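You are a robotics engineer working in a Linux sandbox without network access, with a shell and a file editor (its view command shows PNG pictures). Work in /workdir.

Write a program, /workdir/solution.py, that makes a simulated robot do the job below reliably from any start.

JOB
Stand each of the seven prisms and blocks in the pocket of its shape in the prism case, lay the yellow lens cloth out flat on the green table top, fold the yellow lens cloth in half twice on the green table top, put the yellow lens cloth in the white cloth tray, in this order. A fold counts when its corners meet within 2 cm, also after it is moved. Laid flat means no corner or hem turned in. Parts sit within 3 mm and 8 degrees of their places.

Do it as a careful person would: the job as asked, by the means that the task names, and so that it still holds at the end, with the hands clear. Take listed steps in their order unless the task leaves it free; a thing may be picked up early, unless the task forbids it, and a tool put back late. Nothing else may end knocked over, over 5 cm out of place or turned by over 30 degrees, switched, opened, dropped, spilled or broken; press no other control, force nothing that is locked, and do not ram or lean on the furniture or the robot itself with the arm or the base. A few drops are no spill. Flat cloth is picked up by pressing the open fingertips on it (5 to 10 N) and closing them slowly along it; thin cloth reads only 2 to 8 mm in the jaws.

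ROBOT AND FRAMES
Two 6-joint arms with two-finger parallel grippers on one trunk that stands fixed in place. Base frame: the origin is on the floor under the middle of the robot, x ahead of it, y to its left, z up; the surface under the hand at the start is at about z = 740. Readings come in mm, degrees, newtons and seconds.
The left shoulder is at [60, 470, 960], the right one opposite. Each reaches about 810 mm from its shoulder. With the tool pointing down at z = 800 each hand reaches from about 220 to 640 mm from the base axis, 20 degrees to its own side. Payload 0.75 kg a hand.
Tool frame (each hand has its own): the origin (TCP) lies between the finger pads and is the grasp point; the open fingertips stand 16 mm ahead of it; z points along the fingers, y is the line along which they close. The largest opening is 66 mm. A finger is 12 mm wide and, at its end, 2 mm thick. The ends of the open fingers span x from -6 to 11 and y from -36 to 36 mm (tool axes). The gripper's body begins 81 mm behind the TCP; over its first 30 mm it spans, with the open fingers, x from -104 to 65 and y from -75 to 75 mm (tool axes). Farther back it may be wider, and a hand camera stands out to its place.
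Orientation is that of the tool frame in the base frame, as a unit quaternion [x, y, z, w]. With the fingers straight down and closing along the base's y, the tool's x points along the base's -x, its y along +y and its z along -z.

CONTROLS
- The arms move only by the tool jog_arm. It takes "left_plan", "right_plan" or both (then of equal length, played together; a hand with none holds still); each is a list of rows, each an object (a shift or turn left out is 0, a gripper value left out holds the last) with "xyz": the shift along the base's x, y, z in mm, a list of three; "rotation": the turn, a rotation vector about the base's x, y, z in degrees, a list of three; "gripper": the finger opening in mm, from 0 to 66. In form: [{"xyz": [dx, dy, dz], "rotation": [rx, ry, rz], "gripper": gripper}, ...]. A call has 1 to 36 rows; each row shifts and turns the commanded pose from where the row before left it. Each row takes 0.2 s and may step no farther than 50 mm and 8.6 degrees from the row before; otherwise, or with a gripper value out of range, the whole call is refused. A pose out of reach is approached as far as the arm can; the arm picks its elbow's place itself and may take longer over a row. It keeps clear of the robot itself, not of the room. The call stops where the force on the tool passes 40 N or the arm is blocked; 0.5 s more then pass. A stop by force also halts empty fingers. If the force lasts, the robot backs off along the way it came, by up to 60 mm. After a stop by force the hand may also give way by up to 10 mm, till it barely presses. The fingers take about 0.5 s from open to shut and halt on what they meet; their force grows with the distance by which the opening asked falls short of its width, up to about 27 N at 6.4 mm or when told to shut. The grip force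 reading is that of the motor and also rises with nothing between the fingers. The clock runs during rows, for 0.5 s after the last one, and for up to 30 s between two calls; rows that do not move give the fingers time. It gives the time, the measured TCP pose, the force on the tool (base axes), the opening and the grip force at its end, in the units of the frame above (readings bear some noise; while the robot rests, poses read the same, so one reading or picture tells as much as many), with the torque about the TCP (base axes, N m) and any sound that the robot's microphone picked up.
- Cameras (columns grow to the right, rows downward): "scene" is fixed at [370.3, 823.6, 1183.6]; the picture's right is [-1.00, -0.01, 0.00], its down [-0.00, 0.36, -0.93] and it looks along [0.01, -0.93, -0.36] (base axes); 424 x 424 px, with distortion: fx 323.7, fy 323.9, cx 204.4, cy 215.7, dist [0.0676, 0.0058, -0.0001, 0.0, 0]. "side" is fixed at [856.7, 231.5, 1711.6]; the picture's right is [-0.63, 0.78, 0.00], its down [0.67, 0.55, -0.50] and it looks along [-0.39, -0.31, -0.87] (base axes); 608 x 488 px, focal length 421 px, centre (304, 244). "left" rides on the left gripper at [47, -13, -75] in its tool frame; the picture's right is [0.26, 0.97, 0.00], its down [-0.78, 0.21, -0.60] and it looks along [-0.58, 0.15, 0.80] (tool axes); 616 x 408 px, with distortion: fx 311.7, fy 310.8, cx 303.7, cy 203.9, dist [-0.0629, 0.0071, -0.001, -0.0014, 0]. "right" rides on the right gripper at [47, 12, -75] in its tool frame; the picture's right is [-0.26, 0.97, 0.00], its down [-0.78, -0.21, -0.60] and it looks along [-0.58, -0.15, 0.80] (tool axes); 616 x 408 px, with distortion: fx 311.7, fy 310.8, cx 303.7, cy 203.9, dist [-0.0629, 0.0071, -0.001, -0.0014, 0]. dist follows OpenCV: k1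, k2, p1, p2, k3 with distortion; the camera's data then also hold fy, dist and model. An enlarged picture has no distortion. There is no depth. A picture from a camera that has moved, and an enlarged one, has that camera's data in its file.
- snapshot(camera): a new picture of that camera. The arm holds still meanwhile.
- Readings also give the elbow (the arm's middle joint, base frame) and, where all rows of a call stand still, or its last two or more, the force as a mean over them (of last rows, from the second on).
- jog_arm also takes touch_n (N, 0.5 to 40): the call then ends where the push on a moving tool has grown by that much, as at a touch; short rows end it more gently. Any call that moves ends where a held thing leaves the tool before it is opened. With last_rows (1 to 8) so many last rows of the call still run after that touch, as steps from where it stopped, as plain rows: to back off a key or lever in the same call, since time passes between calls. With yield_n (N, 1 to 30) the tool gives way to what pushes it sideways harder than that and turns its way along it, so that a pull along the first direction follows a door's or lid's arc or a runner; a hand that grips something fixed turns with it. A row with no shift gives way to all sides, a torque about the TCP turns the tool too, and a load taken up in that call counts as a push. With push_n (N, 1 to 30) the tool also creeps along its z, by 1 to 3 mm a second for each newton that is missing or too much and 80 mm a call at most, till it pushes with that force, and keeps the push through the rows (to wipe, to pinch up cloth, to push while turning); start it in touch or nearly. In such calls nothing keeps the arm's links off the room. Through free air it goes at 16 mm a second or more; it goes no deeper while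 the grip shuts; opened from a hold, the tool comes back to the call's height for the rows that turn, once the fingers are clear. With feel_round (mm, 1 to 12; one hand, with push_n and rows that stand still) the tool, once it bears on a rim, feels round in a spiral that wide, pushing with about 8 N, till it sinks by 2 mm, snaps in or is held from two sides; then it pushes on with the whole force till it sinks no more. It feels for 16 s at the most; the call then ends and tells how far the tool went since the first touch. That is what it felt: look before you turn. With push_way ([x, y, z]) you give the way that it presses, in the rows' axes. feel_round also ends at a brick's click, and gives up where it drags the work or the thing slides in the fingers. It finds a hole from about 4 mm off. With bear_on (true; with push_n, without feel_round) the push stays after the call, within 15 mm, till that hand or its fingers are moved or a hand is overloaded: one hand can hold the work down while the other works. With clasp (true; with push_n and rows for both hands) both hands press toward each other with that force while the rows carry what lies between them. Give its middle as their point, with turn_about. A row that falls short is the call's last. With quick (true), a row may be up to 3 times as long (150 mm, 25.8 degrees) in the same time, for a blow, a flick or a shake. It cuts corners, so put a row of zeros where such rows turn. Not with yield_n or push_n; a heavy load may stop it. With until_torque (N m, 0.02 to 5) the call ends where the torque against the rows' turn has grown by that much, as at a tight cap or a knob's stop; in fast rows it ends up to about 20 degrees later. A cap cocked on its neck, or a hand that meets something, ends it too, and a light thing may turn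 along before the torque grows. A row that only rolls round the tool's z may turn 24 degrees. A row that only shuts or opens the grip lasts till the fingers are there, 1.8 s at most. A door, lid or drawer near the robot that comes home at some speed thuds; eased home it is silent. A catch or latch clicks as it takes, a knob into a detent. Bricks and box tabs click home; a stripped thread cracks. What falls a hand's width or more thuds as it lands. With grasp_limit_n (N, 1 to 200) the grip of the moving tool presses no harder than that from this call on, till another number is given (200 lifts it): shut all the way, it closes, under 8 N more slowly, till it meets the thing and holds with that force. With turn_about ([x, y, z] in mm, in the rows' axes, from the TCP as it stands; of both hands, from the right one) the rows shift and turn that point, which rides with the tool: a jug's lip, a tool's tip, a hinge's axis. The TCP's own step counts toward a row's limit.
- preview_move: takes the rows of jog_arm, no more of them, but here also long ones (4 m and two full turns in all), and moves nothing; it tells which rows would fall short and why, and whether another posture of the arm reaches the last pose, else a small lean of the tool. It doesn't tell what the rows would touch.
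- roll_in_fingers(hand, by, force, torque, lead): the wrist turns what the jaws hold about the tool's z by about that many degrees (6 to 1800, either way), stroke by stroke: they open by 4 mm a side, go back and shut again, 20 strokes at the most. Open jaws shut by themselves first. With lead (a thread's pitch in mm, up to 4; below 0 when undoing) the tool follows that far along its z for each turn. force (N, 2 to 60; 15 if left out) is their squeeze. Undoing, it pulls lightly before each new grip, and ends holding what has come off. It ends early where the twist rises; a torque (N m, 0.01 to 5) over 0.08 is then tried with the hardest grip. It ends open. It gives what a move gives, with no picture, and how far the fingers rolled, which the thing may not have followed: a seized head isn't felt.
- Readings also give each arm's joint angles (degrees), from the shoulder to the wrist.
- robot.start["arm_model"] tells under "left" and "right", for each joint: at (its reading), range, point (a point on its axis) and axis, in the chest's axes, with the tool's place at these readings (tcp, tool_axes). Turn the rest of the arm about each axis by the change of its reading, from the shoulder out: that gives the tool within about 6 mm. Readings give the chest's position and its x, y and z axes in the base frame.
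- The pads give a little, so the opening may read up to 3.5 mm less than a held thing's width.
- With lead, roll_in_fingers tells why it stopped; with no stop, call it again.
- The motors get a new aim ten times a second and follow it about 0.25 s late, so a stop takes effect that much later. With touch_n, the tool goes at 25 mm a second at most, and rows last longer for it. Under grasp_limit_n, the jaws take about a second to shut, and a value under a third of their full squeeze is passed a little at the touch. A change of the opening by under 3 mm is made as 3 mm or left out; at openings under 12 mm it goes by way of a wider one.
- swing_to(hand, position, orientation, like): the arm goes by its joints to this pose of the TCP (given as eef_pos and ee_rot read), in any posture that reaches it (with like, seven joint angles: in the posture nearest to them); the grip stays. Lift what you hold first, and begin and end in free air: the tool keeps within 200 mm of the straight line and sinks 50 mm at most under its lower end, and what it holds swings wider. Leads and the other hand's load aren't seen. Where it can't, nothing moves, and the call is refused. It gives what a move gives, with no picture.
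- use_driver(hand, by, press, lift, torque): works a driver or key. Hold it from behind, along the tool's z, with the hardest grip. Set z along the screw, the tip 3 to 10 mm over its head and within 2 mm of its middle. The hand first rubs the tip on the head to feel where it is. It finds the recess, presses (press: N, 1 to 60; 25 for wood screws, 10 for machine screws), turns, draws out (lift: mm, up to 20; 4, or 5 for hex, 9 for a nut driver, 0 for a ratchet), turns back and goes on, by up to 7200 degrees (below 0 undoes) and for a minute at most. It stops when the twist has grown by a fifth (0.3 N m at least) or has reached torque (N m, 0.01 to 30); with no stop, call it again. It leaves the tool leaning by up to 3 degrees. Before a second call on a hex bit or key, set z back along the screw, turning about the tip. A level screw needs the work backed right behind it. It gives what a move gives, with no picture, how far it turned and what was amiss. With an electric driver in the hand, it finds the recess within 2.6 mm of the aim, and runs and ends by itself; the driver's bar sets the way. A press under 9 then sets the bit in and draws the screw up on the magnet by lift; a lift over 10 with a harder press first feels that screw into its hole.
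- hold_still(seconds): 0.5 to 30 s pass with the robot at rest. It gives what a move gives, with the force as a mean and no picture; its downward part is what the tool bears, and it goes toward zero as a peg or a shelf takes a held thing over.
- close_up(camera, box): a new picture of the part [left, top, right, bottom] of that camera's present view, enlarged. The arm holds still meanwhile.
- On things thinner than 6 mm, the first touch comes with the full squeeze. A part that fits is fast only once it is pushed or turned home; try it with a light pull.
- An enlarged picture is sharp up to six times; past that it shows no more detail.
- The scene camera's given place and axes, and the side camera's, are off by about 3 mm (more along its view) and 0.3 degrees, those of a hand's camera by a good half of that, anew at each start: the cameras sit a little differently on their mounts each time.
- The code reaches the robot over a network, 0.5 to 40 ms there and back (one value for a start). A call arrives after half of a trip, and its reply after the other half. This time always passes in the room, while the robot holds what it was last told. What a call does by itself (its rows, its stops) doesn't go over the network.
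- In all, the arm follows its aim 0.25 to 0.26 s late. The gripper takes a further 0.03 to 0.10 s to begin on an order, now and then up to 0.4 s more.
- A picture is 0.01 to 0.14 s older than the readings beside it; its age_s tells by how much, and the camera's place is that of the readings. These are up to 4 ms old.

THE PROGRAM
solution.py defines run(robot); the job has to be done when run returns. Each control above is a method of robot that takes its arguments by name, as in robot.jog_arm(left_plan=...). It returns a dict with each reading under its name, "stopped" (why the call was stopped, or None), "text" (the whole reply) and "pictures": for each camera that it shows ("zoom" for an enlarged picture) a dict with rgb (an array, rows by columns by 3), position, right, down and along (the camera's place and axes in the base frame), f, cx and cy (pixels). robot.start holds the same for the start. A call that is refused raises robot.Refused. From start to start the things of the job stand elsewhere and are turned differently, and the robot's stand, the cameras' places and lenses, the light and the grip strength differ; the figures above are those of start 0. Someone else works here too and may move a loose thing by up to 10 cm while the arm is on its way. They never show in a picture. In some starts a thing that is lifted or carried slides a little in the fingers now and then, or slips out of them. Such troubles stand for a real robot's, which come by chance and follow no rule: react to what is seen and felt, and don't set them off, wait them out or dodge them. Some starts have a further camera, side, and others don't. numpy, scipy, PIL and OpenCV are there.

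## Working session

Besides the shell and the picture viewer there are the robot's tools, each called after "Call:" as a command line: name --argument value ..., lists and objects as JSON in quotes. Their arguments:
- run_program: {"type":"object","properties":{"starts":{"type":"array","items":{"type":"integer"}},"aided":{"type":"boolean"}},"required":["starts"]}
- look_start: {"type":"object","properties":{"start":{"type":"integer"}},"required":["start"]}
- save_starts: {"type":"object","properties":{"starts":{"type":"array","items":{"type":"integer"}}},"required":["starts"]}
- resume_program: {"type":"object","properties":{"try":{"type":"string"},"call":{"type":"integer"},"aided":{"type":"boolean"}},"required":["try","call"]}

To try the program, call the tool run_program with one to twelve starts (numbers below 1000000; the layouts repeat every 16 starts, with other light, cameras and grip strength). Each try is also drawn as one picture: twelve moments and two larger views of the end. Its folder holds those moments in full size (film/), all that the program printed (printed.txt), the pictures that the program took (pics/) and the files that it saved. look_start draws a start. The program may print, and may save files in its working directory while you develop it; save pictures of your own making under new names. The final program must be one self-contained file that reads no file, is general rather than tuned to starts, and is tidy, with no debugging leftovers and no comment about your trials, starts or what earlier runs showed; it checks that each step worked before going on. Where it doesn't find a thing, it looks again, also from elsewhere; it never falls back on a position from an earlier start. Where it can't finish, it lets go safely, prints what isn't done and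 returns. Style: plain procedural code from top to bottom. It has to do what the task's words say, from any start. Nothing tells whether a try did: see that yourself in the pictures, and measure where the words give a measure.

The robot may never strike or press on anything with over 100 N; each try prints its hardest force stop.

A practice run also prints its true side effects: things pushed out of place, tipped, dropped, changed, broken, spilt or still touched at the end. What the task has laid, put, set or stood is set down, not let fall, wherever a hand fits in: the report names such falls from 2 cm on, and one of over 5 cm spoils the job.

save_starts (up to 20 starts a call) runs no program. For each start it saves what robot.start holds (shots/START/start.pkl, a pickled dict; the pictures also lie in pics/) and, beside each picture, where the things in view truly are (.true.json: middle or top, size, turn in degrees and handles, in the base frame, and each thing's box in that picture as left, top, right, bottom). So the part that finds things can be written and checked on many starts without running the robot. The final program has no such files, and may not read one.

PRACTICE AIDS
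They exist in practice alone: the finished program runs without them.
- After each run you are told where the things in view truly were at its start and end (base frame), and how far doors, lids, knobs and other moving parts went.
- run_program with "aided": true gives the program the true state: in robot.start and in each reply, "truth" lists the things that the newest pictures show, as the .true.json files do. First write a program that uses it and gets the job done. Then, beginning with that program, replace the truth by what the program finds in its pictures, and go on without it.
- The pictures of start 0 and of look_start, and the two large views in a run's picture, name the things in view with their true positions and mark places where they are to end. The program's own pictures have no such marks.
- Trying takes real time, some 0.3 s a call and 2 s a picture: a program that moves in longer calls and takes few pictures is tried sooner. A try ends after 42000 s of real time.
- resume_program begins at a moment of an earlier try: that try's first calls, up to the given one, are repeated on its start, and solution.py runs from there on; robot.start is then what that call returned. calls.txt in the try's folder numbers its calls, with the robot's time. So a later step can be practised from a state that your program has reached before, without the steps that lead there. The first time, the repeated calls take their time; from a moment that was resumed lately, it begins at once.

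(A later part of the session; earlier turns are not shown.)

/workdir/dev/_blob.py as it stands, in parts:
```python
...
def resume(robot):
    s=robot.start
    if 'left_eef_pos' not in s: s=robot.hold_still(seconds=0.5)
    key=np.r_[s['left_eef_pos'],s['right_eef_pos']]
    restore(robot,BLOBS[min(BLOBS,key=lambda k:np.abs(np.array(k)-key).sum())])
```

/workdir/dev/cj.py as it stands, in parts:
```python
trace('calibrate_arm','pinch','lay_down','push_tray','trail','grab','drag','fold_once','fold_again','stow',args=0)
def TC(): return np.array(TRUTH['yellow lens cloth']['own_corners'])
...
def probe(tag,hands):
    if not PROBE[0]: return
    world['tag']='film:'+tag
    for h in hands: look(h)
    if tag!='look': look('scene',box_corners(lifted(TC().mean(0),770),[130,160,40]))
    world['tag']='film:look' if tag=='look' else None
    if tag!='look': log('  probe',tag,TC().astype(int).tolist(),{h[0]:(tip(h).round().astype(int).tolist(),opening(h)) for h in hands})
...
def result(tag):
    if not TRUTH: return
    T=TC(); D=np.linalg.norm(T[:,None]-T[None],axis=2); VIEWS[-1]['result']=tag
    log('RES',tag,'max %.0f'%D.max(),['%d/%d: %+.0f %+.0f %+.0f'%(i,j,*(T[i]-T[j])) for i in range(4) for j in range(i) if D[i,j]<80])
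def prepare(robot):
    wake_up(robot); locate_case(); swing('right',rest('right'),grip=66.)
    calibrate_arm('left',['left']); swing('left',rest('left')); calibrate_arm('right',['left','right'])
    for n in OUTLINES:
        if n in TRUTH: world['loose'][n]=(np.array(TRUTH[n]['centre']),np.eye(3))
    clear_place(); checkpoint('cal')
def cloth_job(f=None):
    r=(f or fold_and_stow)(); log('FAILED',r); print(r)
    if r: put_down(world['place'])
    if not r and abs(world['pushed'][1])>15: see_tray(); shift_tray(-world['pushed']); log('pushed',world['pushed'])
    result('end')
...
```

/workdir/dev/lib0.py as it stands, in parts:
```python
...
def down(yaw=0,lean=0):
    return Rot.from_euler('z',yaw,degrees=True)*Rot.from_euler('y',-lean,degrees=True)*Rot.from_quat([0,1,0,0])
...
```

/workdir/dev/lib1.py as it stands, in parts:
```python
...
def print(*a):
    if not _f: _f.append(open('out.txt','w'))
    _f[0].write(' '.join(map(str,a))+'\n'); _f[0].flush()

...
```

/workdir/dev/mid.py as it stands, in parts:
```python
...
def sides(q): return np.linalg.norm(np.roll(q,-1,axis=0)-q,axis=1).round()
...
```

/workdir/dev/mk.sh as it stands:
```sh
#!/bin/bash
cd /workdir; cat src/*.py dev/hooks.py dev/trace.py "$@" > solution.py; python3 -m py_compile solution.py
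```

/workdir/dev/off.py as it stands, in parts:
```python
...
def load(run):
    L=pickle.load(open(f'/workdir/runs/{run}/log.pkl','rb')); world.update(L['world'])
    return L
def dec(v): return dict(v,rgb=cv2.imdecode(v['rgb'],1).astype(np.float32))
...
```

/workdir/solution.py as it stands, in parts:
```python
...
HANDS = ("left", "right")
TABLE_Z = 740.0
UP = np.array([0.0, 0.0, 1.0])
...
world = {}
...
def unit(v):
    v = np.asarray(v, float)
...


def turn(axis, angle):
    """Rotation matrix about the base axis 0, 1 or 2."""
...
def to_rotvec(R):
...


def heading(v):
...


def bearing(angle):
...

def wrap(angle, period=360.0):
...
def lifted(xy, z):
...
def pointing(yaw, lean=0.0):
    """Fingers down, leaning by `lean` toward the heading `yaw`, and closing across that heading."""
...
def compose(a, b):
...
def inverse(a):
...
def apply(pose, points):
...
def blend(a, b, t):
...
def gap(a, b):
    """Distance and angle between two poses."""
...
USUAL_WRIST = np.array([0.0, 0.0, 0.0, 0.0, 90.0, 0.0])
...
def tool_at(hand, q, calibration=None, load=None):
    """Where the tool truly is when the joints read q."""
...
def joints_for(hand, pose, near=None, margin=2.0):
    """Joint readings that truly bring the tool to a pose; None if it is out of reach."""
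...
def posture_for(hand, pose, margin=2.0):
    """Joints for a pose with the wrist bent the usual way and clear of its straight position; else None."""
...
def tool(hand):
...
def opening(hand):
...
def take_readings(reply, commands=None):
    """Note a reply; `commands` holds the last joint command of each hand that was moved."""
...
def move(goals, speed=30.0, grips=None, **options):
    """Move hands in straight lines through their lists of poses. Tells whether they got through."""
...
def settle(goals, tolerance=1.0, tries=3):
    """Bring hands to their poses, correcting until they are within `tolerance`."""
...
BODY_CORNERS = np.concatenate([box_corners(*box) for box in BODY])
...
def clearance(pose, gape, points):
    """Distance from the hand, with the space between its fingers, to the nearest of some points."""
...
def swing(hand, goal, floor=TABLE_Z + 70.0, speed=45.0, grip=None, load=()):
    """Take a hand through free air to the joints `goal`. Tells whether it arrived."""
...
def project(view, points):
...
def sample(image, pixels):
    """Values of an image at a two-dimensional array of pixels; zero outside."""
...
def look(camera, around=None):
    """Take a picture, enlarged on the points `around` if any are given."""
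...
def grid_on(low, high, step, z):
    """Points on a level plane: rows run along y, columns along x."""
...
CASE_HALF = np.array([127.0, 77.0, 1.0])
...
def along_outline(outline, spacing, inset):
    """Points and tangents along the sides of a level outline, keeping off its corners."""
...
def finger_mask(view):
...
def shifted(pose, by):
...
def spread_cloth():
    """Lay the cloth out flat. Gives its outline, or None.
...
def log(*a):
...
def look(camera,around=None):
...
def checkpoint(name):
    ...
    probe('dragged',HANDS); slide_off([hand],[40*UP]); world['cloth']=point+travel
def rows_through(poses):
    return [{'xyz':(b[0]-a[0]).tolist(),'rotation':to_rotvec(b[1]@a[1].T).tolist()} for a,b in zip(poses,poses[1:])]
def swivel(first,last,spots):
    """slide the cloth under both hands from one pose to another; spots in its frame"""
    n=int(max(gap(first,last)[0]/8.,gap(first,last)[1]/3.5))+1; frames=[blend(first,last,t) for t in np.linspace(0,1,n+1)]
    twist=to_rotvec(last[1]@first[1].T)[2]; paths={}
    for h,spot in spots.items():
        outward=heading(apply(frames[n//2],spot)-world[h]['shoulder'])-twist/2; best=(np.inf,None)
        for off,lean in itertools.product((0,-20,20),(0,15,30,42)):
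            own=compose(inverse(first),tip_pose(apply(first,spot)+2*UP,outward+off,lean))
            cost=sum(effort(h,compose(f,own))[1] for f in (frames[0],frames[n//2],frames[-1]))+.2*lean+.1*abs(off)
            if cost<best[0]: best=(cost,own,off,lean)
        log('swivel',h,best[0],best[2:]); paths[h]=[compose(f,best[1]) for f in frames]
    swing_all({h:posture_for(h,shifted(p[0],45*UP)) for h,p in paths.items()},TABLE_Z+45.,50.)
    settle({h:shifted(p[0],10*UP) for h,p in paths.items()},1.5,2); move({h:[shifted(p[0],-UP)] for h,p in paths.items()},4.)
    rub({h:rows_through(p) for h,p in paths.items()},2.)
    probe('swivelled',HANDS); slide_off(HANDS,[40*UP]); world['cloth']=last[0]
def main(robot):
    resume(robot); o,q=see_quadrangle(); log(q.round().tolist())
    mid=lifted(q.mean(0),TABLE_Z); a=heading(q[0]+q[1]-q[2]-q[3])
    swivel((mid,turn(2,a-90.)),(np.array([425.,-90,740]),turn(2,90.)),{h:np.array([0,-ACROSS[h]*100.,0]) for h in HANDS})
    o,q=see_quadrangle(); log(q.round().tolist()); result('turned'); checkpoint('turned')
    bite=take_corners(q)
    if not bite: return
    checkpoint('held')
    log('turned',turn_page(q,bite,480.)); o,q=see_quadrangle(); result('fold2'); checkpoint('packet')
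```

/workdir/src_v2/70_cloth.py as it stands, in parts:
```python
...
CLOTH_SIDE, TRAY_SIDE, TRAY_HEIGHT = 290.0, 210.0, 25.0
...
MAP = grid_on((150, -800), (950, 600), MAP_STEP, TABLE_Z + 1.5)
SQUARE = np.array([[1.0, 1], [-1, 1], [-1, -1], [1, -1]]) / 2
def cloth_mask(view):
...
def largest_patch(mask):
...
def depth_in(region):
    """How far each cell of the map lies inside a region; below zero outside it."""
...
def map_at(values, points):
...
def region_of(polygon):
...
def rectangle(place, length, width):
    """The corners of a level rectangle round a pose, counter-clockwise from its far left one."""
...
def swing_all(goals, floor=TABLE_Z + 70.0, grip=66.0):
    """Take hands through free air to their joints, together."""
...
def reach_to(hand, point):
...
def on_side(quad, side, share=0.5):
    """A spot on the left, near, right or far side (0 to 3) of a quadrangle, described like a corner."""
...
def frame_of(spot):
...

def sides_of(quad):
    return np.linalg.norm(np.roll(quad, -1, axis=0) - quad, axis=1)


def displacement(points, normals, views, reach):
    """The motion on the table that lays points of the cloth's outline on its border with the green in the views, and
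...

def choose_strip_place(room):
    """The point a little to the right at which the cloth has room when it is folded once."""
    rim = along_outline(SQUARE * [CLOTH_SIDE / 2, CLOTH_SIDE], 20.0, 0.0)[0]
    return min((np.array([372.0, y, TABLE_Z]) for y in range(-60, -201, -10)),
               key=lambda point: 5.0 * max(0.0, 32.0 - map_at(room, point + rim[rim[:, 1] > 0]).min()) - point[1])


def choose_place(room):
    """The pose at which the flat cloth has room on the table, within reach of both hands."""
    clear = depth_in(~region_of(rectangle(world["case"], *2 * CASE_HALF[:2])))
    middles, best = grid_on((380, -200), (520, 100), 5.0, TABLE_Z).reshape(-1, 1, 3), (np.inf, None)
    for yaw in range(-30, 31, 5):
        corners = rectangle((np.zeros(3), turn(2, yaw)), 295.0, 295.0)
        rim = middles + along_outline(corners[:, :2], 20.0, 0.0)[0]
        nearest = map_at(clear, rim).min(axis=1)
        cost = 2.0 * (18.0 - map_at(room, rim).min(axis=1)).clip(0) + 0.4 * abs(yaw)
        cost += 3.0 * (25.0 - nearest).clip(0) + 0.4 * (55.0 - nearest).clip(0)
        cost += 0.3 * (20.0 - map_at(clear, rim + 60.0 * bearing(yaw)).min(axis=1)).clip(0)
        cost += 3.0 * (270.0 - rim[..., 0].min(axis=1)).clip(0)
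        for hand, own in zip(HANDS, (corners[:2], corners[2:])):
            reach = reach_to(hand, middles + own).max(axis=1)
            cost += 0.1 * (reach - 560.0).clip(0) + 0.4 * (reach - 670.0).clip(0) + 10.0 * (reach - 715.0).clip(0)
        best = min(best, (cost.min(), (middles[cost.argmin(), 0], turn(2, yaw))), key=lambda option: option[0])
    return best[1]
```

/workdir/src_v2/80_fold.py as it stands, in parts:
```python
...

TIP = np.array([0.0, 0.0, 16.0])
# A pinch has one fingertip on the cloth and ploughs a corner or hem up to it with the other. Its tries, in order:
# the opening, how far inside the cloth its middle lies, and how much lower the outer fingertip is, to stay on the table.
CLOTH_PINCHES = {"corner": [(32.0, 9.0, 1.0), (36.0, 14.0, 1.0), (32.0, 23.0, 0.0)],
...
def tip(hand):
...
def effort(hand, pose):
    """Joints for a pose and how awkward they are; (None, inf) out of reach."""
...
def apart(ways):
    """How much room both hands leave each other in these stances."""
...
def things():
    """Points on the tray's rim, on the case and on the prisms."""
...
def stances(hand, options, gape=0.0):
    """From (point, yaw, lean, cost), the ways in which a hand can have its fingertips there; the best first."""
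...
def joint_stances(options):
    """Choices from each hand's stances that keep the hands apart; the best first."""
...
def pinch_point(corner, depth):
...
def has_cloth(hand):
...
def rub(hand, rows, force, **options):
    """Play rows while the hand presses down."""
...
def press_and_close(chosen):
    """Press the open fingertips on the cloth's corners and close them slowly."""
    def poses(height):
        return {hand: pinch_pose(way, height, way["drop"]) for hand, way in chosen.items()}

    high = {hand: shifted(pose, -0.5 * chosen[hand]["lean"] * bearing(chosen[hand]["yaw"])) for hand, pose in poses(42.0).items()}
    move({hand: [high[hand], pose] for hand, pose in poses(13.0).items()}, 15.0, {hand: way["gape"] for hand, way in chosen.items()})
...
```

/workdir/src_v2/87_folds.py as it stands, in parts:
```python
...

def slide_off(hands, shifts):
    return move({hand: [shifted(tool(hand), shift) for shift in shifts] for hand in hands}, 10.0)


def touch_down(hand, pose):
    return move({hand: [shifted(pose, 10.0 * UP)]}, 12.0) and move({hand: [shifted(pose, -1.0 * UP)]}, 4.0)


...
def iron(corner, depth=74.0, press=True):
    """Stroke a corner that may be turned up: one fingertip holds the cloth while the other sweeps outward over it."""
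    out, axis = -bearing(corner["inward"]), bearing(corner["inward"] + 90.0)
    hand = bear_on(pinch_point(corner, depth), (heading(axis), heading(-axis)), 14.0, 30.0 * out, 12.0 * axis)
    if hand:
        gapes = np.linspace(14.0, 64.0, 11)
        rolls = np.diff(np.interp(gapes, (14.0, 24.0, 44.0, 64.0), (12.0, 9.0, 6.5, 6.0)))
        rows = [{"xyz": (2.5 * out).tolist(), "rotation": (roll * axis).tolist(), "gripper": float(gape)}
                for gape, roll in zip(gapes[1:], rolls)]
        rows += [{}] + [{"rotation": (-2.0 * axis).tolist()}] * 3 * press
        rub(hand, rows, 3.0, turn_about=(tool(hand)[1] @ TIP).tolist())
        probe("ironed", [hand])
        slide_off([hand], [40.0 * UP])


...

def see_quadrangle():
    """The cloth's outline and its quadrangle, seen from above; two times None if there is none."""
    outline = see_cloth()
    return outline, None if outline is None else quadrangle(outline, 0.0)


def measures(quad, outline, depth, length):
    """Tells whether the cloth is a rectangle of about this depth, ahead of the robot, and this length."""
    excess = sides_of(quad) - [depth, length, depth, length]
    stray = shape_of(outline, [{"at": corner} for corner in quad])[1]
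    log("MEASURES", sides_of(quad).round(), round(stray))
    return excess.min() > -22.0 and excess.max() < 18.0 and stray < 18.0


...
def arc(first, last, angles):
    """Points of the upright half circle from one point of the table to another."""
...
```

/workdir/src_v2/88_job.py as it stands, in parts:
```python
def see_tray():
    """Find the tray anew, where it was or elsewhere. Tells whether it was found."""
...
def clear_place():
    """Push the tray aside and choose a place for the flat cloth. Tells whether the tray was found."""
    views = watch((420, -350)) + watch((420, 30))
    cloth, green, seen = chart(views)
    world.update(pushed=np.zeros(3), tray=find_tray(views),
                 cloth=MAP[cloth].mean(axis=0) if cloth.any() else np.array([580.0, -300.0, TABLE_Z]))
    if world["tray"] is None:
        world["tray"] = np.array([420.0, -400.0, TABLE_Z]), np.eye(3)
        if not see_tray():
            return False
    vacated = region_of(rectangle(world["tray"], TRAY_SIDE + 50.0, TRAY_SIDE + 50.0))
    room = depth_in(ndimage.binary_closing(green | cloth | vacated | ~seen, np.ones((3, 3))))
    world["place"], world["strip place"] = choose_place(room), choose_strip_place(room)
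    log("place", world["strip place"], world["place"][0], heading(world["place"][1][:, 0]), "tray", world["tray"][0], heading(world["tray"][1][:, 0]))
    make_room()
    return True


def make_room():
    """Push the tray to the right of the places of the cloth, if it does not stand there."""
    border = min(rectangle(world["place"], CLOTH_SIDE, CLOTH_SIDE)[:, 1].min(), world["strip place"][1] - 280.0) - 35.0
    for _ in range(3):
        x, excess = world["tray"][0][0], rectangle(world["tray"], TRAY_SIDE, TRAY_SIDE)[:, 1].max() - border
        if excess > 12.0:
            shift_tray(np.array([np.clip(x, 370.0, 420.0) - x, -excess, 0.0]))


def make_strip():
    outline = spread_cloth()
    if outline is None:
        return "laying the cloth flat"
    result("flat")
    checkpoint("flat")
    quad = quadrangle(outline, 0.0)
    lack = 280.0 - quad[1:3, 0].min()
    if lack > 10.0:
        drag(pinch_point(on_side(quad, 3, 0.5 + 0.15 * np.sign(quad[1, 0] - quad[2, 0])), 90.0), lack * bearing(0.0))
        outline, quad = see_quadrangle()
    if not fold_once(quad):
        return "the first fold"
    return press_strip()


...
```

View /workdir/v/a.png

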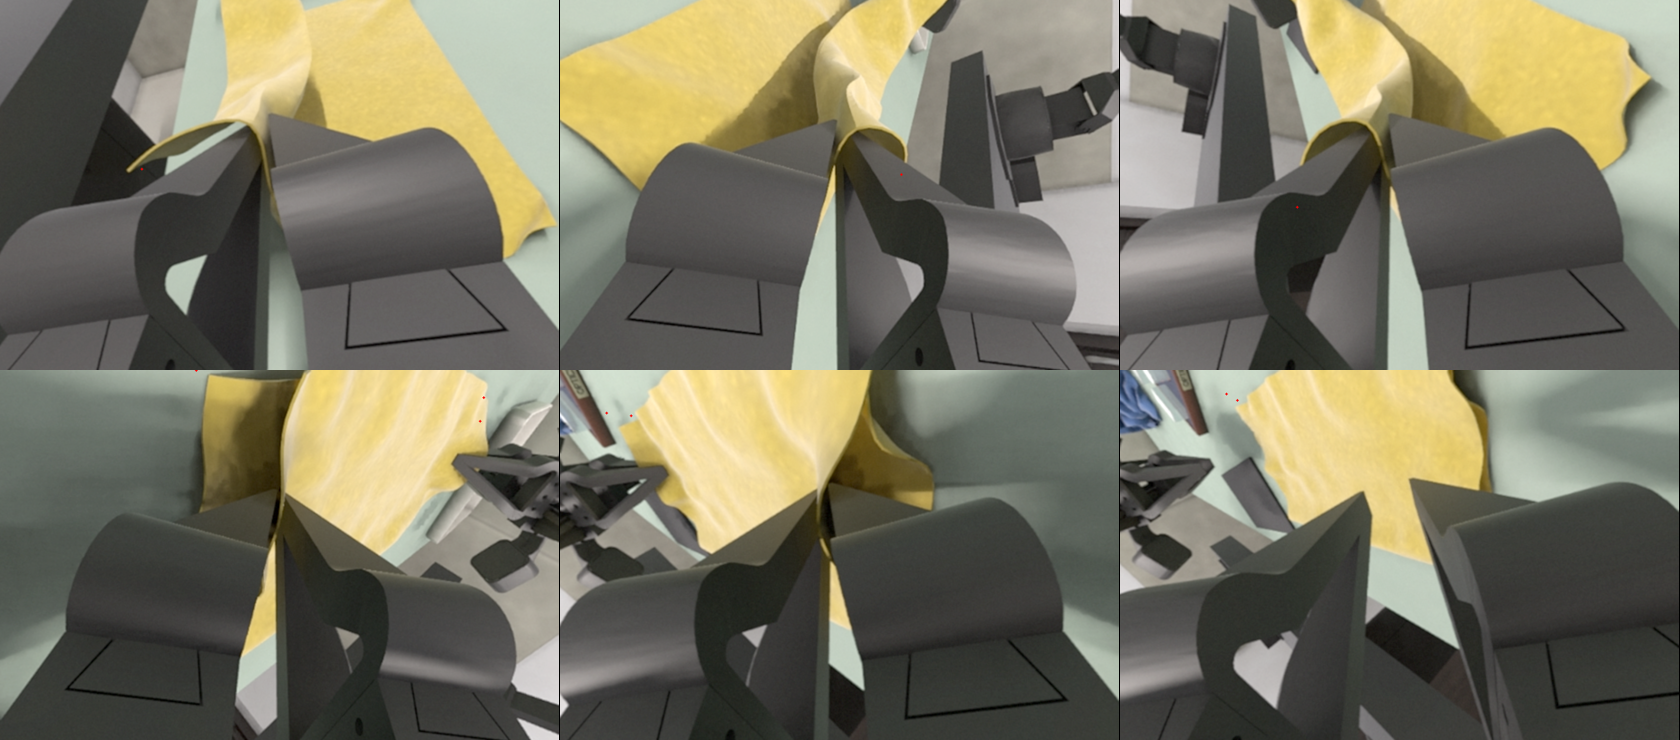

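```bash
cd /workdir && python3 - <<'E'
import re
old=open('src/87_folds.py').read()
def fn(name,src=old):
    m=re.search(r'^def %s\(.*?(?=^\S)'%name,src+'\nX',re.S|re.M)
    m=re.search(r'^def %s\(.*?\n(?=\n\n|\Z)'%name,src,re.S|re.M); return m.group(0)
keep=[fn(n) for n in ('tilted','slide_off','touch_down','bear_on')]
iron=fn('iron').replace("rub(hand, rows, 3.0,","rub({hand: rows}, 3.0,")
open('src/82_stroke.py','w').write('''

# ---------------------------------------------------------------- stroking and sliding the cloth

'''+'\n\n'.join(keep+[iron])+'''

def rows_through(poses):
    return [{"xyz": (b[0] - a[0]).tolist(), "rotation": to_rotvec(b[1] @ a[1].T).tolist()} for a, b in zip(poses, poses[1:])]


def sliding_stances(hand, spot, frames):
    """Stances on a spot of the cloth from which a hand can go along while the cloth passes through these frames."""
    first, middle, last = frames[0], frames[len(frames) // 2], frames[-1]
    outward = heading(first[1] @ middle[1].T @ (apply(middle, spot) - world[hand]["shoulder"]))
    ways = stances(hand, [(apply(first, spot) + 2.0 * UP, outward + off, lean, 0.1 * abs(off))
                          for off in (0, -20, 20) for lean in (0, 15, 30, 42)], 50.0)
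    for way in ways:
        way["own"] = compose(inverse(first), way["pose"])
        way["cost"] += sum(effort(hand, shifted(compose(frame, way["own"]), z * UP))[1]
                           for frame, z in ((first, 45.0), (middle, -4.0), (last, -4.0)))
    return sorted((way for way in ways if way["cost"] < np.inf), key=lambda way: way["cost"])


def slide(first, last):
    """Slide the cloth under the fingertips of both hands from one pose to another. Tells whether they reach that far."""
    count = min(int(np.max(np.divide(gap(first, last), (8.0, 3.5)))) + 1, 33)
    frames = [blend(first, last, t) for t in np.linspace(0.0, 1.0, count + 1)]
    chosen = next(joint_stances({hand: sliding_stances(hand, [0.0, -100.0 * ACROSS[hand], 0.0], frames) for hand in HANDS}), None)
    if chosen is None:
        return False
    come_down(chosen)
    rub({hand: rows_through([compose(frame, way["own"]) for frame in frames]) for hand, way in chosen.items()}, 2.0)
    world["cloth"] = last[0]
    slide_off(HANDS, [40.0 * UP])
    return True


def come_down(chosen):
    """Bring the hands over their stances and set them down gently."""
    def poses(height):
        return {hand: shifted(way["pose"], height * UP) for hand, way in chosen.items()}

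    over = {hand: posture_for(hand, pose, 0.0) for hand, pose in poses(45.0).items()}
    swing_all({hand: q for hand, q in over.items() if q is not None}, TABLE_Z + 45.0, max(way["gape"] for way in chosen.values()))
    settle(poses(10.0), 1.5, 2)
    move({hand: [pose] for hand, pose in poses(0.0).items()}, 4.0)
''')
open('src/87_folds.py','w').write('''

# ---------------------------------------------------------------- gripping the cloth by its faces

def side_pose(hand, point, ahead, pitch, roll=0.0, gape=0.0):
    """The pose of a hand on its side that points across the heading `ahead`, with its lower fingertip on a point."""
    R = turn(2, ahead) @ turn(0, ACROSS[hand] * (90.0 - pitch)) @ pointing(0.0) @ turn(2, ACROSS[hand] * roll)
    return point - R @ (TIP - [0.0, (gape / 2 + 2.5) * ACROSS[hand] * np.cos(np.radians(roll)), 0.0]), R


def flattest_pose(hand, point, ahead, roll=0.0, gape=0.0, least=15):
    """The side pose with the least pitch that is in reach and keeps the hand off the table and the things on it."""
    points = things()
    points = points[np.abs(points - point).max(axis=1) < 260.0]
    for pitch in range(least, 73, 3):
        pose = side_pose(hand, point, ahead, pitch, roll, gape)
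        if apply(pose, BODY_CORNERS)[:, 2].min() > TABLE_Z + 14.0 and clearance(pose, max(gape, 20.0), points) > 7.0:
            if joints_for(hand, pose) is not None:
                break
    return pose


def low_tip(hand):
    pose = tool(hand)
    return apply(pose, TIP - [0.0, (opening(hand) / 2 + 2.5) * np.sign(pose[1][2, 1]), 0.0])


def glide(goals):
    """Slide the lower fingertips along the table to these points."""
    for _ in range(3):
        shifts = {hand: lifted(point - low_tip(hand), 0.0) for hand, point in goals.items()}
        count = min(int(max(map(np.linalg.norm, shifts.values())) / 3.0), 33)
        if count > 1:
            rub({hand: [{"xyz": (shift / count).tolist()}] * count for hand, shift in shifts.items()}, 2.0)


def move_upper_fingers(hands, gape):
    """Open or shut hands that lie on their sides, so that the lower fingers stay where they are."""
    count, plans = int(max(abs(gape - opening(hand)) for hand in hands) / 6.0) + 1, {}
    for hand in hands:
        across = tool(hand)[1][:, 1]
        step = across * np.sign(across[2]) * (gape - opening(hand)) / 2 / count
        plans[hand + "_plan"] = [{"xyz": step.tolist(), "gripper": float(g)}
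                                 for g in np.linspace(opening(hand), gape, count + 1)[1:]] + [{}, {}]
    take_readings(world["robot"].jog_arm(**plans))


def slip_under(mouths, ahead, depth=21.0):
    """Slide the lower fingers under the cloth's edge at these points."""
    def poses(height):
        return {hand: flattest_pose(hand, mouth - 14.0 * inward[hand], ahead, 0.0, 66.0, 33) for hand, mouth in mouths.items()}

    inward = {hand: bearing(ahead + 90.0 * ACROSS[hand]) for hand in mouths}
    poses = {hand: shifted(flattest_pose(hand, mouth, ahead, 0.0, 66.0, 33), -14.0 * inward[hand]) for hand, mouth in mouths.items()}
    settle({hand: shifted(pose, 10.0 * UP) for hand, pose in poses.items()}, 1.5, 3)
    move({hand: [pose] for hand, pose in poses.items()}, 4.0)
    glide({hand: mouth + depth * inward[hand] for hand, mouth in mouths.items()})
    probe("in", list(mouths))


def shut_on(hands, ahead):
    """Raise the cloth a little on the lower fingers and shut the upper ones on it. Tells whether all hands hold it."""
    move({hand: [flattest_pose(hand, lifted(low_tip(hand), TABLE_Z + 9.0), ahead, 0.0, opening(hand), 43)] for hand in hands}, 5.0)
    move_upper_fingers(hands, 0.0)
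    probe("shut", hands)
    return all(map(has_cloth, hands))


def slip_out(hands, ahead):
    """Open hands that lie on their sides and draw them out of the cloth."""
    move_upper_fingers(hands, 16.0)
    move({hand: [shifted(tool(hand), z * UP - out * bearing(ahead + 90.0 * ACROSS[hand])) for out, z in ((12, 0), (30, 4), (40, 50))]
          for hand in hands}, 8.0)


def ruck(points, ahead, closing):
    """Raise an arch in a side of the cloth: of two fingertips that press on it, the nearer is drawn toward the other."""
    chosen = next(joint_stances({
        hand: stances(hand, [(point, ahead + 90.0 * ACROSS[hand], lean, 0.2 * lean) for lean in (0, 15, 30, 40)], 60.0)
        for hand, point in points.items()}), None)
    if chosen is None:
        return False
    come_down(chosen)
    rub({hand: [{"gripper": 60.0 - closing * k / 6, "xyz": (closing / 12 * bearing(ahead)).tolist()} for k in range(1, 7)]
         for hand in chosen}, 5.0)
    log("  rucked", closing, opening("left"), opening("right"))
    return slide_off(chosen, [45.0 * UP])


def find_mouth(view, frame):
    """The arch in the side that runs along x from a near corner's frame.

    Gives the point of the table under its crown, its height, and the length of the hem from the corner to the crown.
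    """
    mirror, fingers = np.array([1.0, ACROSS[view["camera"]], 1.0]), finger_mask(view)
    grid = grid_on((-30, -25), (125, 50), 0.5, 1.0)
    pixels = project(view, apply(frame, grid * mirror))
    cloth = cv2.morphologyEx(np.uint8(cloth_mask(view) & ~fingers), cv2.MORPH_CLOSE, np.ones((9, 9)))
    yellow, plain = largest_patch(sample(cloth, pixels) > 0.5), sample(~fingers, pixels) > 0.5
    first, columns = yellow.argmax(axis=0), np.arange(grid.shape[1])
    hem = grid[first, columns][(first > 2) & plain[first - 3, columns]]
    if len(hem) < 120:
        return None, 0.0, 0.0
    hull = cv2.convexHull(np.float32(np.r_[hem[:, :2], hem[[0, -1], :2] + [0.0, 200.0]]))[:, 0]
    hull = hull[hull[:, 1] < 100.0]
    foot, eye = np.interp(hem[:, 0], *hull[hull[:, 0].argsort()].T), apply(inverse(frame), view["pose"][0]) * mirror
    arch = eye + (hem - eye) * ((foot - eye[1]) / (hem[:, 1] - eye[1]))[:, None]
    corner = hull[(hull @ [1.0, 0.5]).argmin(), 0]
    along = corner + np.arange(85.0)
    height = np.interp(along, np.maximum.accumulate(arch[:, 0]), ndimage.median_filter(arch[:, 2], 5)) - 1.0
    weight = (height - 0.55 * height[18:].max()).clip(1e-6) * (along > corner + 17.0)
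    crown = weight @ along / weight.sum()
    length = crown - corner + (np.hypot(1.0, np.gradient(ndimage.gaussian_filter1d(height, 2.0))) - 1.0)[along < crown].sum()
    log("  mouth", view["camera"], "corner %.0f crown %.0f foot %.0f height %.1f length %.0f" % (corner, crown, np.interp(crown, hem[:, 0], foot), np.interp(crown, along, height), length))
    return apply(frame, [crown, np.interp(crown, hem[:, 0], foot), 0.0] * mirror), np.interp(crown, along, height), length


def corner_frames(quad, corners):
    """For each hand, the frame at its one of these corners, with x ahead along its side of the cloth."""
    return {hand: (lifted(quad[k], TABLE_Z), turn(2, heading(side)))
            for hand, k, side in zip(HANDS, corners, (quad[0] - quad[1], quad[3] - quad[2]))}


def take_corners(quad):
    """Grip both sides of the cloth by their faces, a little ahead of its near corners.

    Gives for each hand how far ahead of its corner and to the left of it the grip lies; None if one has failed.
    """
    frames, ahead, lacking = corner_frames(quad, (1, 2)), heading(pose_of(quad)[1][:, 0]), HANDS
    hover = {hand: joints_for(hand, flattest_pose(hand, apply(frame, [20.0, -22.0 * ACROSS[hand], 22.0]), ahead, 0.0, 66.0, 33), USUAL_WRIST)
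             for hand, frame in frames.items()}
    if any(q is None for q in hover.values()):
        return None
    for closing in (19.0, 27.0, 35.0):
        if not ruck({hand: apply(frames[hand], [42.0, 12.0 * ACROSS[hand], 0.0]) for hand in lacking}, ahead, closing):
            return None
        swing_all(hover, TABLE_Z + 45.0)
        world["tag"] = "film:hover"
        found = {hand: find_mouth(look(hand), frames[hand]) for hand in HANDS}
        world["tag"] = None
        lacking = [hand for hand in HANDS if found[hand][1] < 5.0]
        if not lacking:
            break
    else:
        return None
    slip_under({hand: mouth for hand, (mouth, _, _) in found.items()}, ahead)
    if not shut_on(HANDS, ahead):
        slip_out(HANDS, ahead)
        return None
    return {hand: lifted(tip(hand) - mouth, 0.0) @ frames[hand][1] + [length, 0.0, 0.0] for hand, (mouth, _, length) in found.items()}


# ---------------------------------------------------------------- folding and stowing the cloth

'''.replace('''    def poses(height):
        return {hand: flattest_pose(hand, mouth - 14.0 * inward[hand], ahead, 0.0, 66.0, 33) for hand, mouth in mouths.items()}

''','')+fn('see_quadrangle')+'\n\n'+fn('measures')+'\n\n'+fn('arc')+'''

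def far_corner(hand, frame, far_side):
    """The frame of a far corner of the cloth, corrected by what its hand's camera shows of both its sides."""
    steps, (ahead, left, _), inward = np.arange(6.0, 76.0, 2.0)[:, None], frame[1].T, -ACROSS[hand] * far_side
    points = frame[0] + np.r_[-steps * ahead, steps * inward]
    normals = np.repeat([-ACROSS[hand] * left, np.cross(far_side, UP)], len(steps), axis=0)
    probe("look", [])
    return compose(displacement(points, normals, [look(hand)], 25.0)[0], frame)


def turn_page(quad, bites):
    """Lay the held near corners of the cloth on its far ones, rolling the hands over. Tells whether they got through."""
    ahead, far_side = heading(pose_of(quad)[1][:, 0]), unit(lifted(quad[0] - quad[3], 0.0))
    excess = max(1.5 * (reach_to(hand, quad[k]) - 670.0) for hand, k in zip(HANDS, (0, 3)))
    pull = np.clip(max(excess, quad[:, 0].max() - 530.0), 0.0, quad[:, 0].min() - 195.0) * bearing(ahead)
    first, far = {hand: lifted(tip(hand), TABLE_Z) - pull for hand in HANDS}, corner_frames(quad - pull[:2], (0, 3))

    def poses(angles, rolls):
        R = turn(2, heading(far["left"][0] - far["right"][0]) - 90.0 + ahead - heading(quad[1] - quad[2]) + 90.0)
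        goals = {hand: far[hand][0] + turn(2, ahead) @ (bites[hand] * [-1.0, 1.0, 0.0]) for hand in HANDS}
        line = goals["left"] - goals["right"]
        strain = max(0.0, np.linalg.norm(line) - np.linalg.norm(first["left"] - first["right"]) - 5.0) / 2 * unit(line)
        log("  goals", goals, strain)
        return {hand: [flattest_pose(hand, point, ahead, roll)
                       for point, roll in zip(arc(first[hand], goals[hand] + ACROSS[hand] * strain, angles), rolls)] for hand in HANDS}

    def carry(ways):
        return move(ways, 14.0) and all(map(has_cloth, HANDS))

    if not carry({hand: [flattest_pose(hand, first[hand] + shift, ahead, roll)
                         for shift, roll in ((pull + 30.0 * UP, 10.0), (42.0 * UP, 20.0))] for hand in HANDS}):
        return False
    if not carry(poses((45, 70, 90), (45, 70, 90))):
        return False
    probe("turn90", HANDS)
    if not carry(poses((112, 135, 155), (108, 126, 140))):
        return False
    far = {hand: far_corner(hand, frame, far_side) for hand, frame in far.items()}
    landing = poses((168, 180), (163, 180))
    if not carry(landing):
        return False
    settle({hand: way[-1] for hand, way in landing.items()}, 1.5, 2)
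    probe("landed", HANDS)
    slip_out(HANDS, ahead)
    world["cloth"] = (far["left"][0] + far["right"][0]) / 2 - CLOTH_SIDE / 4 * bearing(ahead)
    return True


def hold_down(point, yaw, beside):
    """Press the left fingertips on the cloth, clear of the right hand's stance `beside`. Tells whether they bear."""
    options = [(point + 2.5 * UP, yaw + off, lean, 0.2 * abs(off)) for off in (0, 15, 30) for lean in (20, 30, 40, 47)]
    for way in stances("left", options, 46.0):
        if apart({"left": way, "right": beside}) > 20.0:
            come_down({"left": way})
            rub({"left": [{}]}, 5.0, bear_on=True)
            return True
    return False


def scoop(spot):
    """Slide a right finger under a fold, while the left hand holds the cloth down, and grip all its layers.

    Gives the fingertips' place in the frame of that spot, or None.
    """
    ahead = spot["inward"] - 90.0
    over, under = (joints_for("right", side_pose("right", point, ahead, 33.0, 0.0, 66.0), USUAL_WRIST)
                   for point in (pinch_point(spot, -20.0) + 50.0 * UP, pinch_point(spot, 26.0)))
    if over is None or under is None or not swing("right", over, TABLE_Z + 45.0, grip=66.0):
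        return None
    if not hold_down(pinch_point(spot, 80.0), ahead - 90.0, {"q": under, "pose": tool_at("right", under), "gape": 66.0}):
        return None
    slip_under({"right": pinch_point(spot, -5.0)}, ahead, 31.0)
    slide_off(["left"], [40.0 * UP, 70.0 * (UP + bearing(spot["inward"]))])
    if shut_on(["right"], ahead):
        return apply(inverse(frame_of(spot)), lifted(tip("right"), TABLE_Z))
    slip_out(["right"], ahead)
    return None


def stow(quad):
    """Take the packet by its right side and draw it over the rim into the tray. Tells whether the hand got through."""
    spine, tray = on_side(quad, 2), world["tray"]
    bite = scoop(spine)
    if bite is None:
        return False
    inward = spine["inward"] + wrap(heading(tray[1][:, 0]) - spine["inward"], 90.0)
    goal = compose((tray[0], turn(2, inward)), (np.array([bite[0] - sides_of(quad)[[1, 3]].mean() / 2, bite[1], 0.0]), np.eye(3)))

    def poses(frame, steps):
        return [side_pose("right", apply(frame, [x, 0.0, z]), heading(frame[1][:, 0]) - 90.0, pitch, 0.0, opening("right"))
                for x, z, pitch in steps]

    way = poses((low_tip("right"), turn(2, spine["inward"])), [(-25, 38, 45)])
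    way += poses(goal, ((170, 50, 45), (20, 48, 45), (4, 36, 50), (0, 5, 58)))
    world["cloth"] = tray[0]
    if not (move({"right": way}, 14.0) and has_cloth("right")):
        return False
    probe("down", ["right"])
    move_upper_fingers(["right"], 24.0)
    move({"right": poses(goal, ((-10, 4, 70), (-26, 5, 88)))}, 5.0)
    probe("back", ["right"])
    return slide_off(["right"], [60.0 * UP])
'''.replace('''        R = turn(2, heading(far["left"][0] - far["right"][0]) - 90.0 + ahead - heading(quad[1] - quad[2]) + 90.0)
''',''))
s=open('src/80_fold.py').read()
s=s.replace(fn('rub',s),'''def rub(rows, force, **options):
    """Play each hand's rows while it presses down."""
    plans = {hand + "_plan": [{}, {}] + own + [{}] for hand, own in rows.items()}
    take_readings(world["robot"].jog_arm(push_n=force, push_way=[0, 0, -1], **plans, **options))
''').replace('''TIP = np.array([0.0, 0.0, 16.0])
''','''TIP = np.array([0.0, 0.0, 16.0])
ACROSS = {"left": -1.0, "right": 1.0}
''')
open('src/80_fold.py','w').write(s)
s=open('src/70_cloth.py').read()
s=s.replace(fn('choose_strip_place',s)+'\n\n','').replace(fn('choose_place',s),'''def choose_place(room):
    """The pose at which the flat cloth has room on the table, within reach of both hands."""
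    clear = depth_in(~region_of(rectangle(world["case"], *2 * CASE_HALF[:2])))
    middles = grid_on((390, -220), (425, -20), 5.0, TABLE_Z).reshape(-1, 1, 3)
    rim = middles + along_outline(SQUARE * 295.0, 20.0, 0.0)[0]
    nearest = map_at(clear, rim).min(axis=1)
    cost = 2.0 * (30.0 - map_at(room, rim[:, rim[0, :, 0] > 280.0]).min(axis=1)).clip(0)
    cost += 3.0 * (30.0 - nearest).clip(0) + 0.3 * (70.0 - nearest).clip(0) - 0.5 * middles[:, 0, 0]
    reach = reach_to("left", middles + [147.0, 147.0, 0.0])[:, 0]
    cost += 0.1 * reach + 0.4 * (reach - 670.0).clip(0) + 10.0 * (reach - 715.0).clip(0)
    return middles[cost.argmin(), 0], np.eye(3)
''').replace('''def sides_of(quad):''','''def pose_of(quad):
    return lifted(quad.mean(axis=0), TABLE_Z), turn(2, heading(quad[0] + quad[3] - quad[1] - quad[2]))


def sides_of(quad):''')
open('src/70_cloth.py','w').write(s)
s=open('src/88_job.py').read()
s=s.replace('world["place"], world["strip place"] = choose_place(room), choose_strip_place(room)','world["place"] = choose_place(room)').replace('log("place", world["strip place"], ','log("place", ')
s=s.replace('''    border = min(rectangle(world["place"], CLOTH_SIDE, CLOTH_SIDE)[:, 1].min(), world["strip place"][1] - 280.0) - 35.0
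''','''    border = world["place"][0][1] - CLOTH_SIDE / 2 - 155.0
''').replace("right of the places of the cloth","right of the cloth's place")
s=s[:s.index('def make_strip')]+'''def bring(goal, depth, width, twist=0.0):
    """Slide the cloth to a point, square to the robot, after a turn by `twist`. Gives its quadrangle there, or None if it
    has not got these measures then."""
    for _ in range(3):
        outline, quad = see_quadrangle()
        if outline is None:
            return None
        here, there = pose_of(quad), (goal, turn(2, twist))
        off = here[0] - goal
        if (-25.0 < off[0] < 60.0 and abs(off[1]) < 28.0 and gap(here, there)[1] < 9.0) or not slide(here, there):
            break
        twist = 0.0
    else:
        outline, quad = see_quadrangle()
    return quad if outline is not None and measures(quad, outline, depth, width) else None


def fold(goal, width, twist=0.0):
    """Fold the cloth in half at a point of the table, after a turn by `twist`. Tells whether it has half its depth then."""
    for attempt in range(3):
        quad = bring(goal, CLOTH_SIDE, width, twist * (attempt == 0))
        result("brought")
        checkpoint("brought%d" % width)
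        if quad is None:
            return False
        bites = take_corners(quad)
        log("bites", bites, opening("left"), opening("right"))
        if bites:
            break
    if not (bites and turn_page(quad, bites)):
        return False
    outline, quad = see_quadrangle()
    return outline is not None and measures(quad, outline, CLOTH_SIDE / 2, width)


def make_strip():
    if spread_cloth() is None:
        return "laying the cloth flat"
    result("flat")
    checkpoint("flat")
    return first_fold()


def first_fold():
    done = fold(world["place"][0], CLOTH_SIDE)
    result("fold1")
    checkpoint("strip")
    return None if done else "the first fold"


def make_packet():
    done = fold(np.maximum(world["place"][0], [405.0, -125.0, 0.0]), CLOTH_SIDE / 2, 90.0)
    result("fold2")
    checkpoint("packet")
    return None if done else "the second fold"


def stow_packet():
    see_tray()
    make_room()
    for _ in range(3):
        outline, quad = see_quadrangle()
        if outline is None or not measures(quad, outline, CLOTH_SIDE / 2, CLOTH_SIDE / 2):
            return "the second fold"
        if stow(quad):
            break
    else:
        return "putting the cloth in the tray"
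    outline, quad = see_quadrangle()
    result("stowed")
    checkpoint("stowed")
    measures(quad, outline, CLOTH_SIDE / 2, CLOTH_SIDE / 2)
    return None


def fold_and_stow():
    """One go at the cloth, from whatever state it is in. Gives the step that failed, or None."""
    return make_strip() or make_packet() or stow_packet()
'''
open('src/88_job.py','w').write(s)
s=open('dev/cj.py').read()
s=s.replace("'grab','drag','fold_once','fold_again','stow'","'slide','turn_page','scoop','stow'")
open('dev/cj.py','w').write(s)
E
cat > dev/e73.py <<'E'
def main(robot):
    prepare(robot); cloth_job()
E
cat > dev/e74.py <<'E'
def main(robot):
    resume(robot); world['place']=(np.array([420.,-110,740]),np.eye(3)); cloth_job(lambda: first_fold() or make_packet() or stow_packet())
E
python3 dev/blobs.py flat 085_start68 && dev/mk.sh dev/_blob.py dev/cj.py dev/e74.py && python3 -m pyflakes solution.py 2>/dev/null | head; grep -n "PLATFORM =" -B1 -A2 src/*.py; grep -h "place " runs/085*/out.txt | cut -c1-150
```

```text
085_start68 call 468
src/60_handle.py-6-# The face of the robot's own platform, with the margin that the arms keep from it.
src/60_handle.py:7:PLATFORM = np.array([[183.0, y, z] for y in range(-800, 800, 12) for z in range(836, 745, -15)])
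src/60_handle.py-8-# Ways to pinch a prism: the heading along which the fingers close, a point of that line, and how unsteady it is.
src/60_handle.py-9-PINCHES = {
[362 450s] place [372. -60. 740.] [420. -10. 740.] 0.00 tray [ 370. -226.  743.] 6.00
[426 525s] place [372. -60. 740.] [420. -50. 740.] 0.00 tray [ 350. -228.  743.] 6.00
[361 498s] place [ 372. -120.  740.] [ 420. -180.  740.] 0.00 tray [ 394. -422.  743.] -6.00
[308 428s] place [ 372. -130.  740.] [ 410. -190.  740.] 0.00 tray [ 380. -446.  743.] 6.00
[248 323s] place [372. -60. 740.] [420.   0. 740.] 0.00 tray [ 382. -244.  743.] -18.00
[280 368s] place [ 372. -100.  740.] [ 420. -175.  740.] 0.00 tray [ 370. -388.  743.] 12.00
[294 373s] place [372. -60. 740.] [420.   0. 740.] 0.00 tray [ 380. -166.  743.] -13.50
[346 449s] place [ 372. -100.  740.] [ 420. -115.  740.] 0.00 tray [ 378. -416.  743.] 6.00
[306 378s] place [372. -60. 740.] [420.   0. 740.] 0.00 tray [ 386. -196.  743.] -9.00
[372 466s] place [372. -60. 740.] [420.   0. 740.] 0.00 tray [ 372. -212.  743.] 15.00
[273 342s] place [372. -60. 740.] [420.   0. 740.] 0.00 tray [ 394. -218.  743.] -13.50
[1234 1814s] place [372. -60. 740.] [420. -25. 740.] 0.00 tray [ 386. -242.  743.] 13.50
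```

```bash
cd /workdir && sed -i 's/grid_on((390, -220), (425, -20), 5.0/grid_on((390, -220), (425, 5), 5.0/' src/70_cloth.py && cat > dev/t_mouth.py <<'E'
exec(open('/workdir/dev/off.py').read())
log=print
Q={'086_start68':np.array([[560.0,51.0],[286.0,24.0],[297.0,-260.0],[581.0,-235.0]]),'088_start68':np.array([[574.0,-24.0],[285.0,-13.0],[273.0,-155.0],[563.0,-176.0]])}
for r,ns in (('086_start68',(485,486)),('088_start68',(554,555))):
    L=load(r); F=corner_frames(Q[r],(1,2))
    for v in L['views']:
        if v['n'] in ns: print(find_mouth(dec(v),F[v['camera']]))
print(choose_place(np.full(MAP.shape[:2],100.)))
E
python3 dev/t_mouth.py; dev/mk.sh dev/_blob.py dev/cj.py dev/e74.py
```

```text
  mouth left corner 2 crown 50 foot 2 height 13.3 length 51
(array([336.35,  26.66, 740.  ]), np.float64(13.330306320733824), np.float64(51.04405188344764))
  mouth right corner 5 crown 41 foot -1 height 10.6 length 39
(array([ 338.02, -257.07,  740.  ]), np.float64(10.648456295561662), np.float64(39.14316582224659))
  mouth left corner 13 crown 44 foot 8 height 17.6 length 36
(array([328.9 , -22.41, 740.  ]), np.float64(17.58054007277772), np.float64(36.16850322899184))
  mouth right corner 6 crown 47 foot -4 height 13.0 length 44
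(array([ 319.33, -162.71,  740.  ]), np.float64(12.974243067478522), np.float64(43.578731370671406))
(array([ 420., -115.,  740.]), array([[1., 0., 0.],
       [0., 1., 0.],
       [0., 0., 1.]]))
```

Call:
resume_program --try "086_start68" --call 468 --aided true

```text
start 68: the program ran to its end; ended at 835 s after 100 calls; force stops 0; side effects: optics tray was pushed out of place; picture: runs/089_start68/film.png
truly, at the start (base frame, mm): prism case middle [584.0, 200.0, 749.0], turned -50.0 degrees; triangular prism middle [313.0, 132.0, 761.0], turned -165.0 degrees; half round block middle [294.0, 276.0, 761.0], turned -88.0 degrees; right angle prism middle [357.0, 328.0, 761.0], turned -38.0 degrees; oblong block middle [303.0, 211.0, 761.0], turned -8.0 degrees; round rod lens middle [381.0, 122.0, 761.0], turned -80.0 degrees; splitter cube middle [359.0, 240.0, 761.0], turned -60.0 degrees; trapezoid prism middle [370.0, 178.0, 761.0], turned -92.0 degrees; yellow lens cloth middle [596.0, -466.0, 757.0], its own corners [[605.0, -364.0, 743.0], [602.0, -464.0, 741.0], [629.0, -601.0, 741.0], [539.0, -517.0, 753.0]], 22% lying open; green table top top [635.0, 150.0, 740.0], turned -90.0 degrees; white cloth tray inside top [385.0, -420.0, 743.0], turned -83.0 degrees; white cloth tray middle [385.0, -420.0, 752.0], turned -83.0 degrees; black pad middle [334.0, 207.0, 743.0], turned -80.0 degrees
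truly, at the end (base frame, mm): prism case middle [593.0, 196.0, 749.0], turned -50.0 degrees; triangular prism middle [562.0, 278.0, 762.0], turned -170.0 degrees; half round block middle [619.0, 224.0, 762.0], turned -50.0 degrees; right angle prism middle [675.0, 154.0, 762.0], turned -50.0 degrees; oblong block middle [505.0, 245.0, 762.0], turned 130.0 degrees; round rod lens middle [542.0, 204.0, 762.0], turned -51.0 degrees; splitter cube middle [578.0, 160.0, 762.0], turned 130.0 degrees; trapezoid prism middle [622.0, 108.0, 762.0], turned -51.0 degrees; yellow lens cloth middle [444.0, -91.0, 750.0], its own corners [[539.0, -52.0, 754.0], [407.0, -108.0, 771.0], [407.0, -92.0, 775.0], [528.0, -43.0, 748.0]], 22% lying open; green table top top [635.0, 150.0, 740.0], turned -90.0 degrees; white cloth tray inside top [391.0, -526.0, 743.0], turned -84.0 degrees; white cloth tray middle [391.0, -526.0, 752.0], turned -84.0 degrees; black pad middle [326.0, 206.0, 743.0], turned -82.0 degrees
the second fold
```

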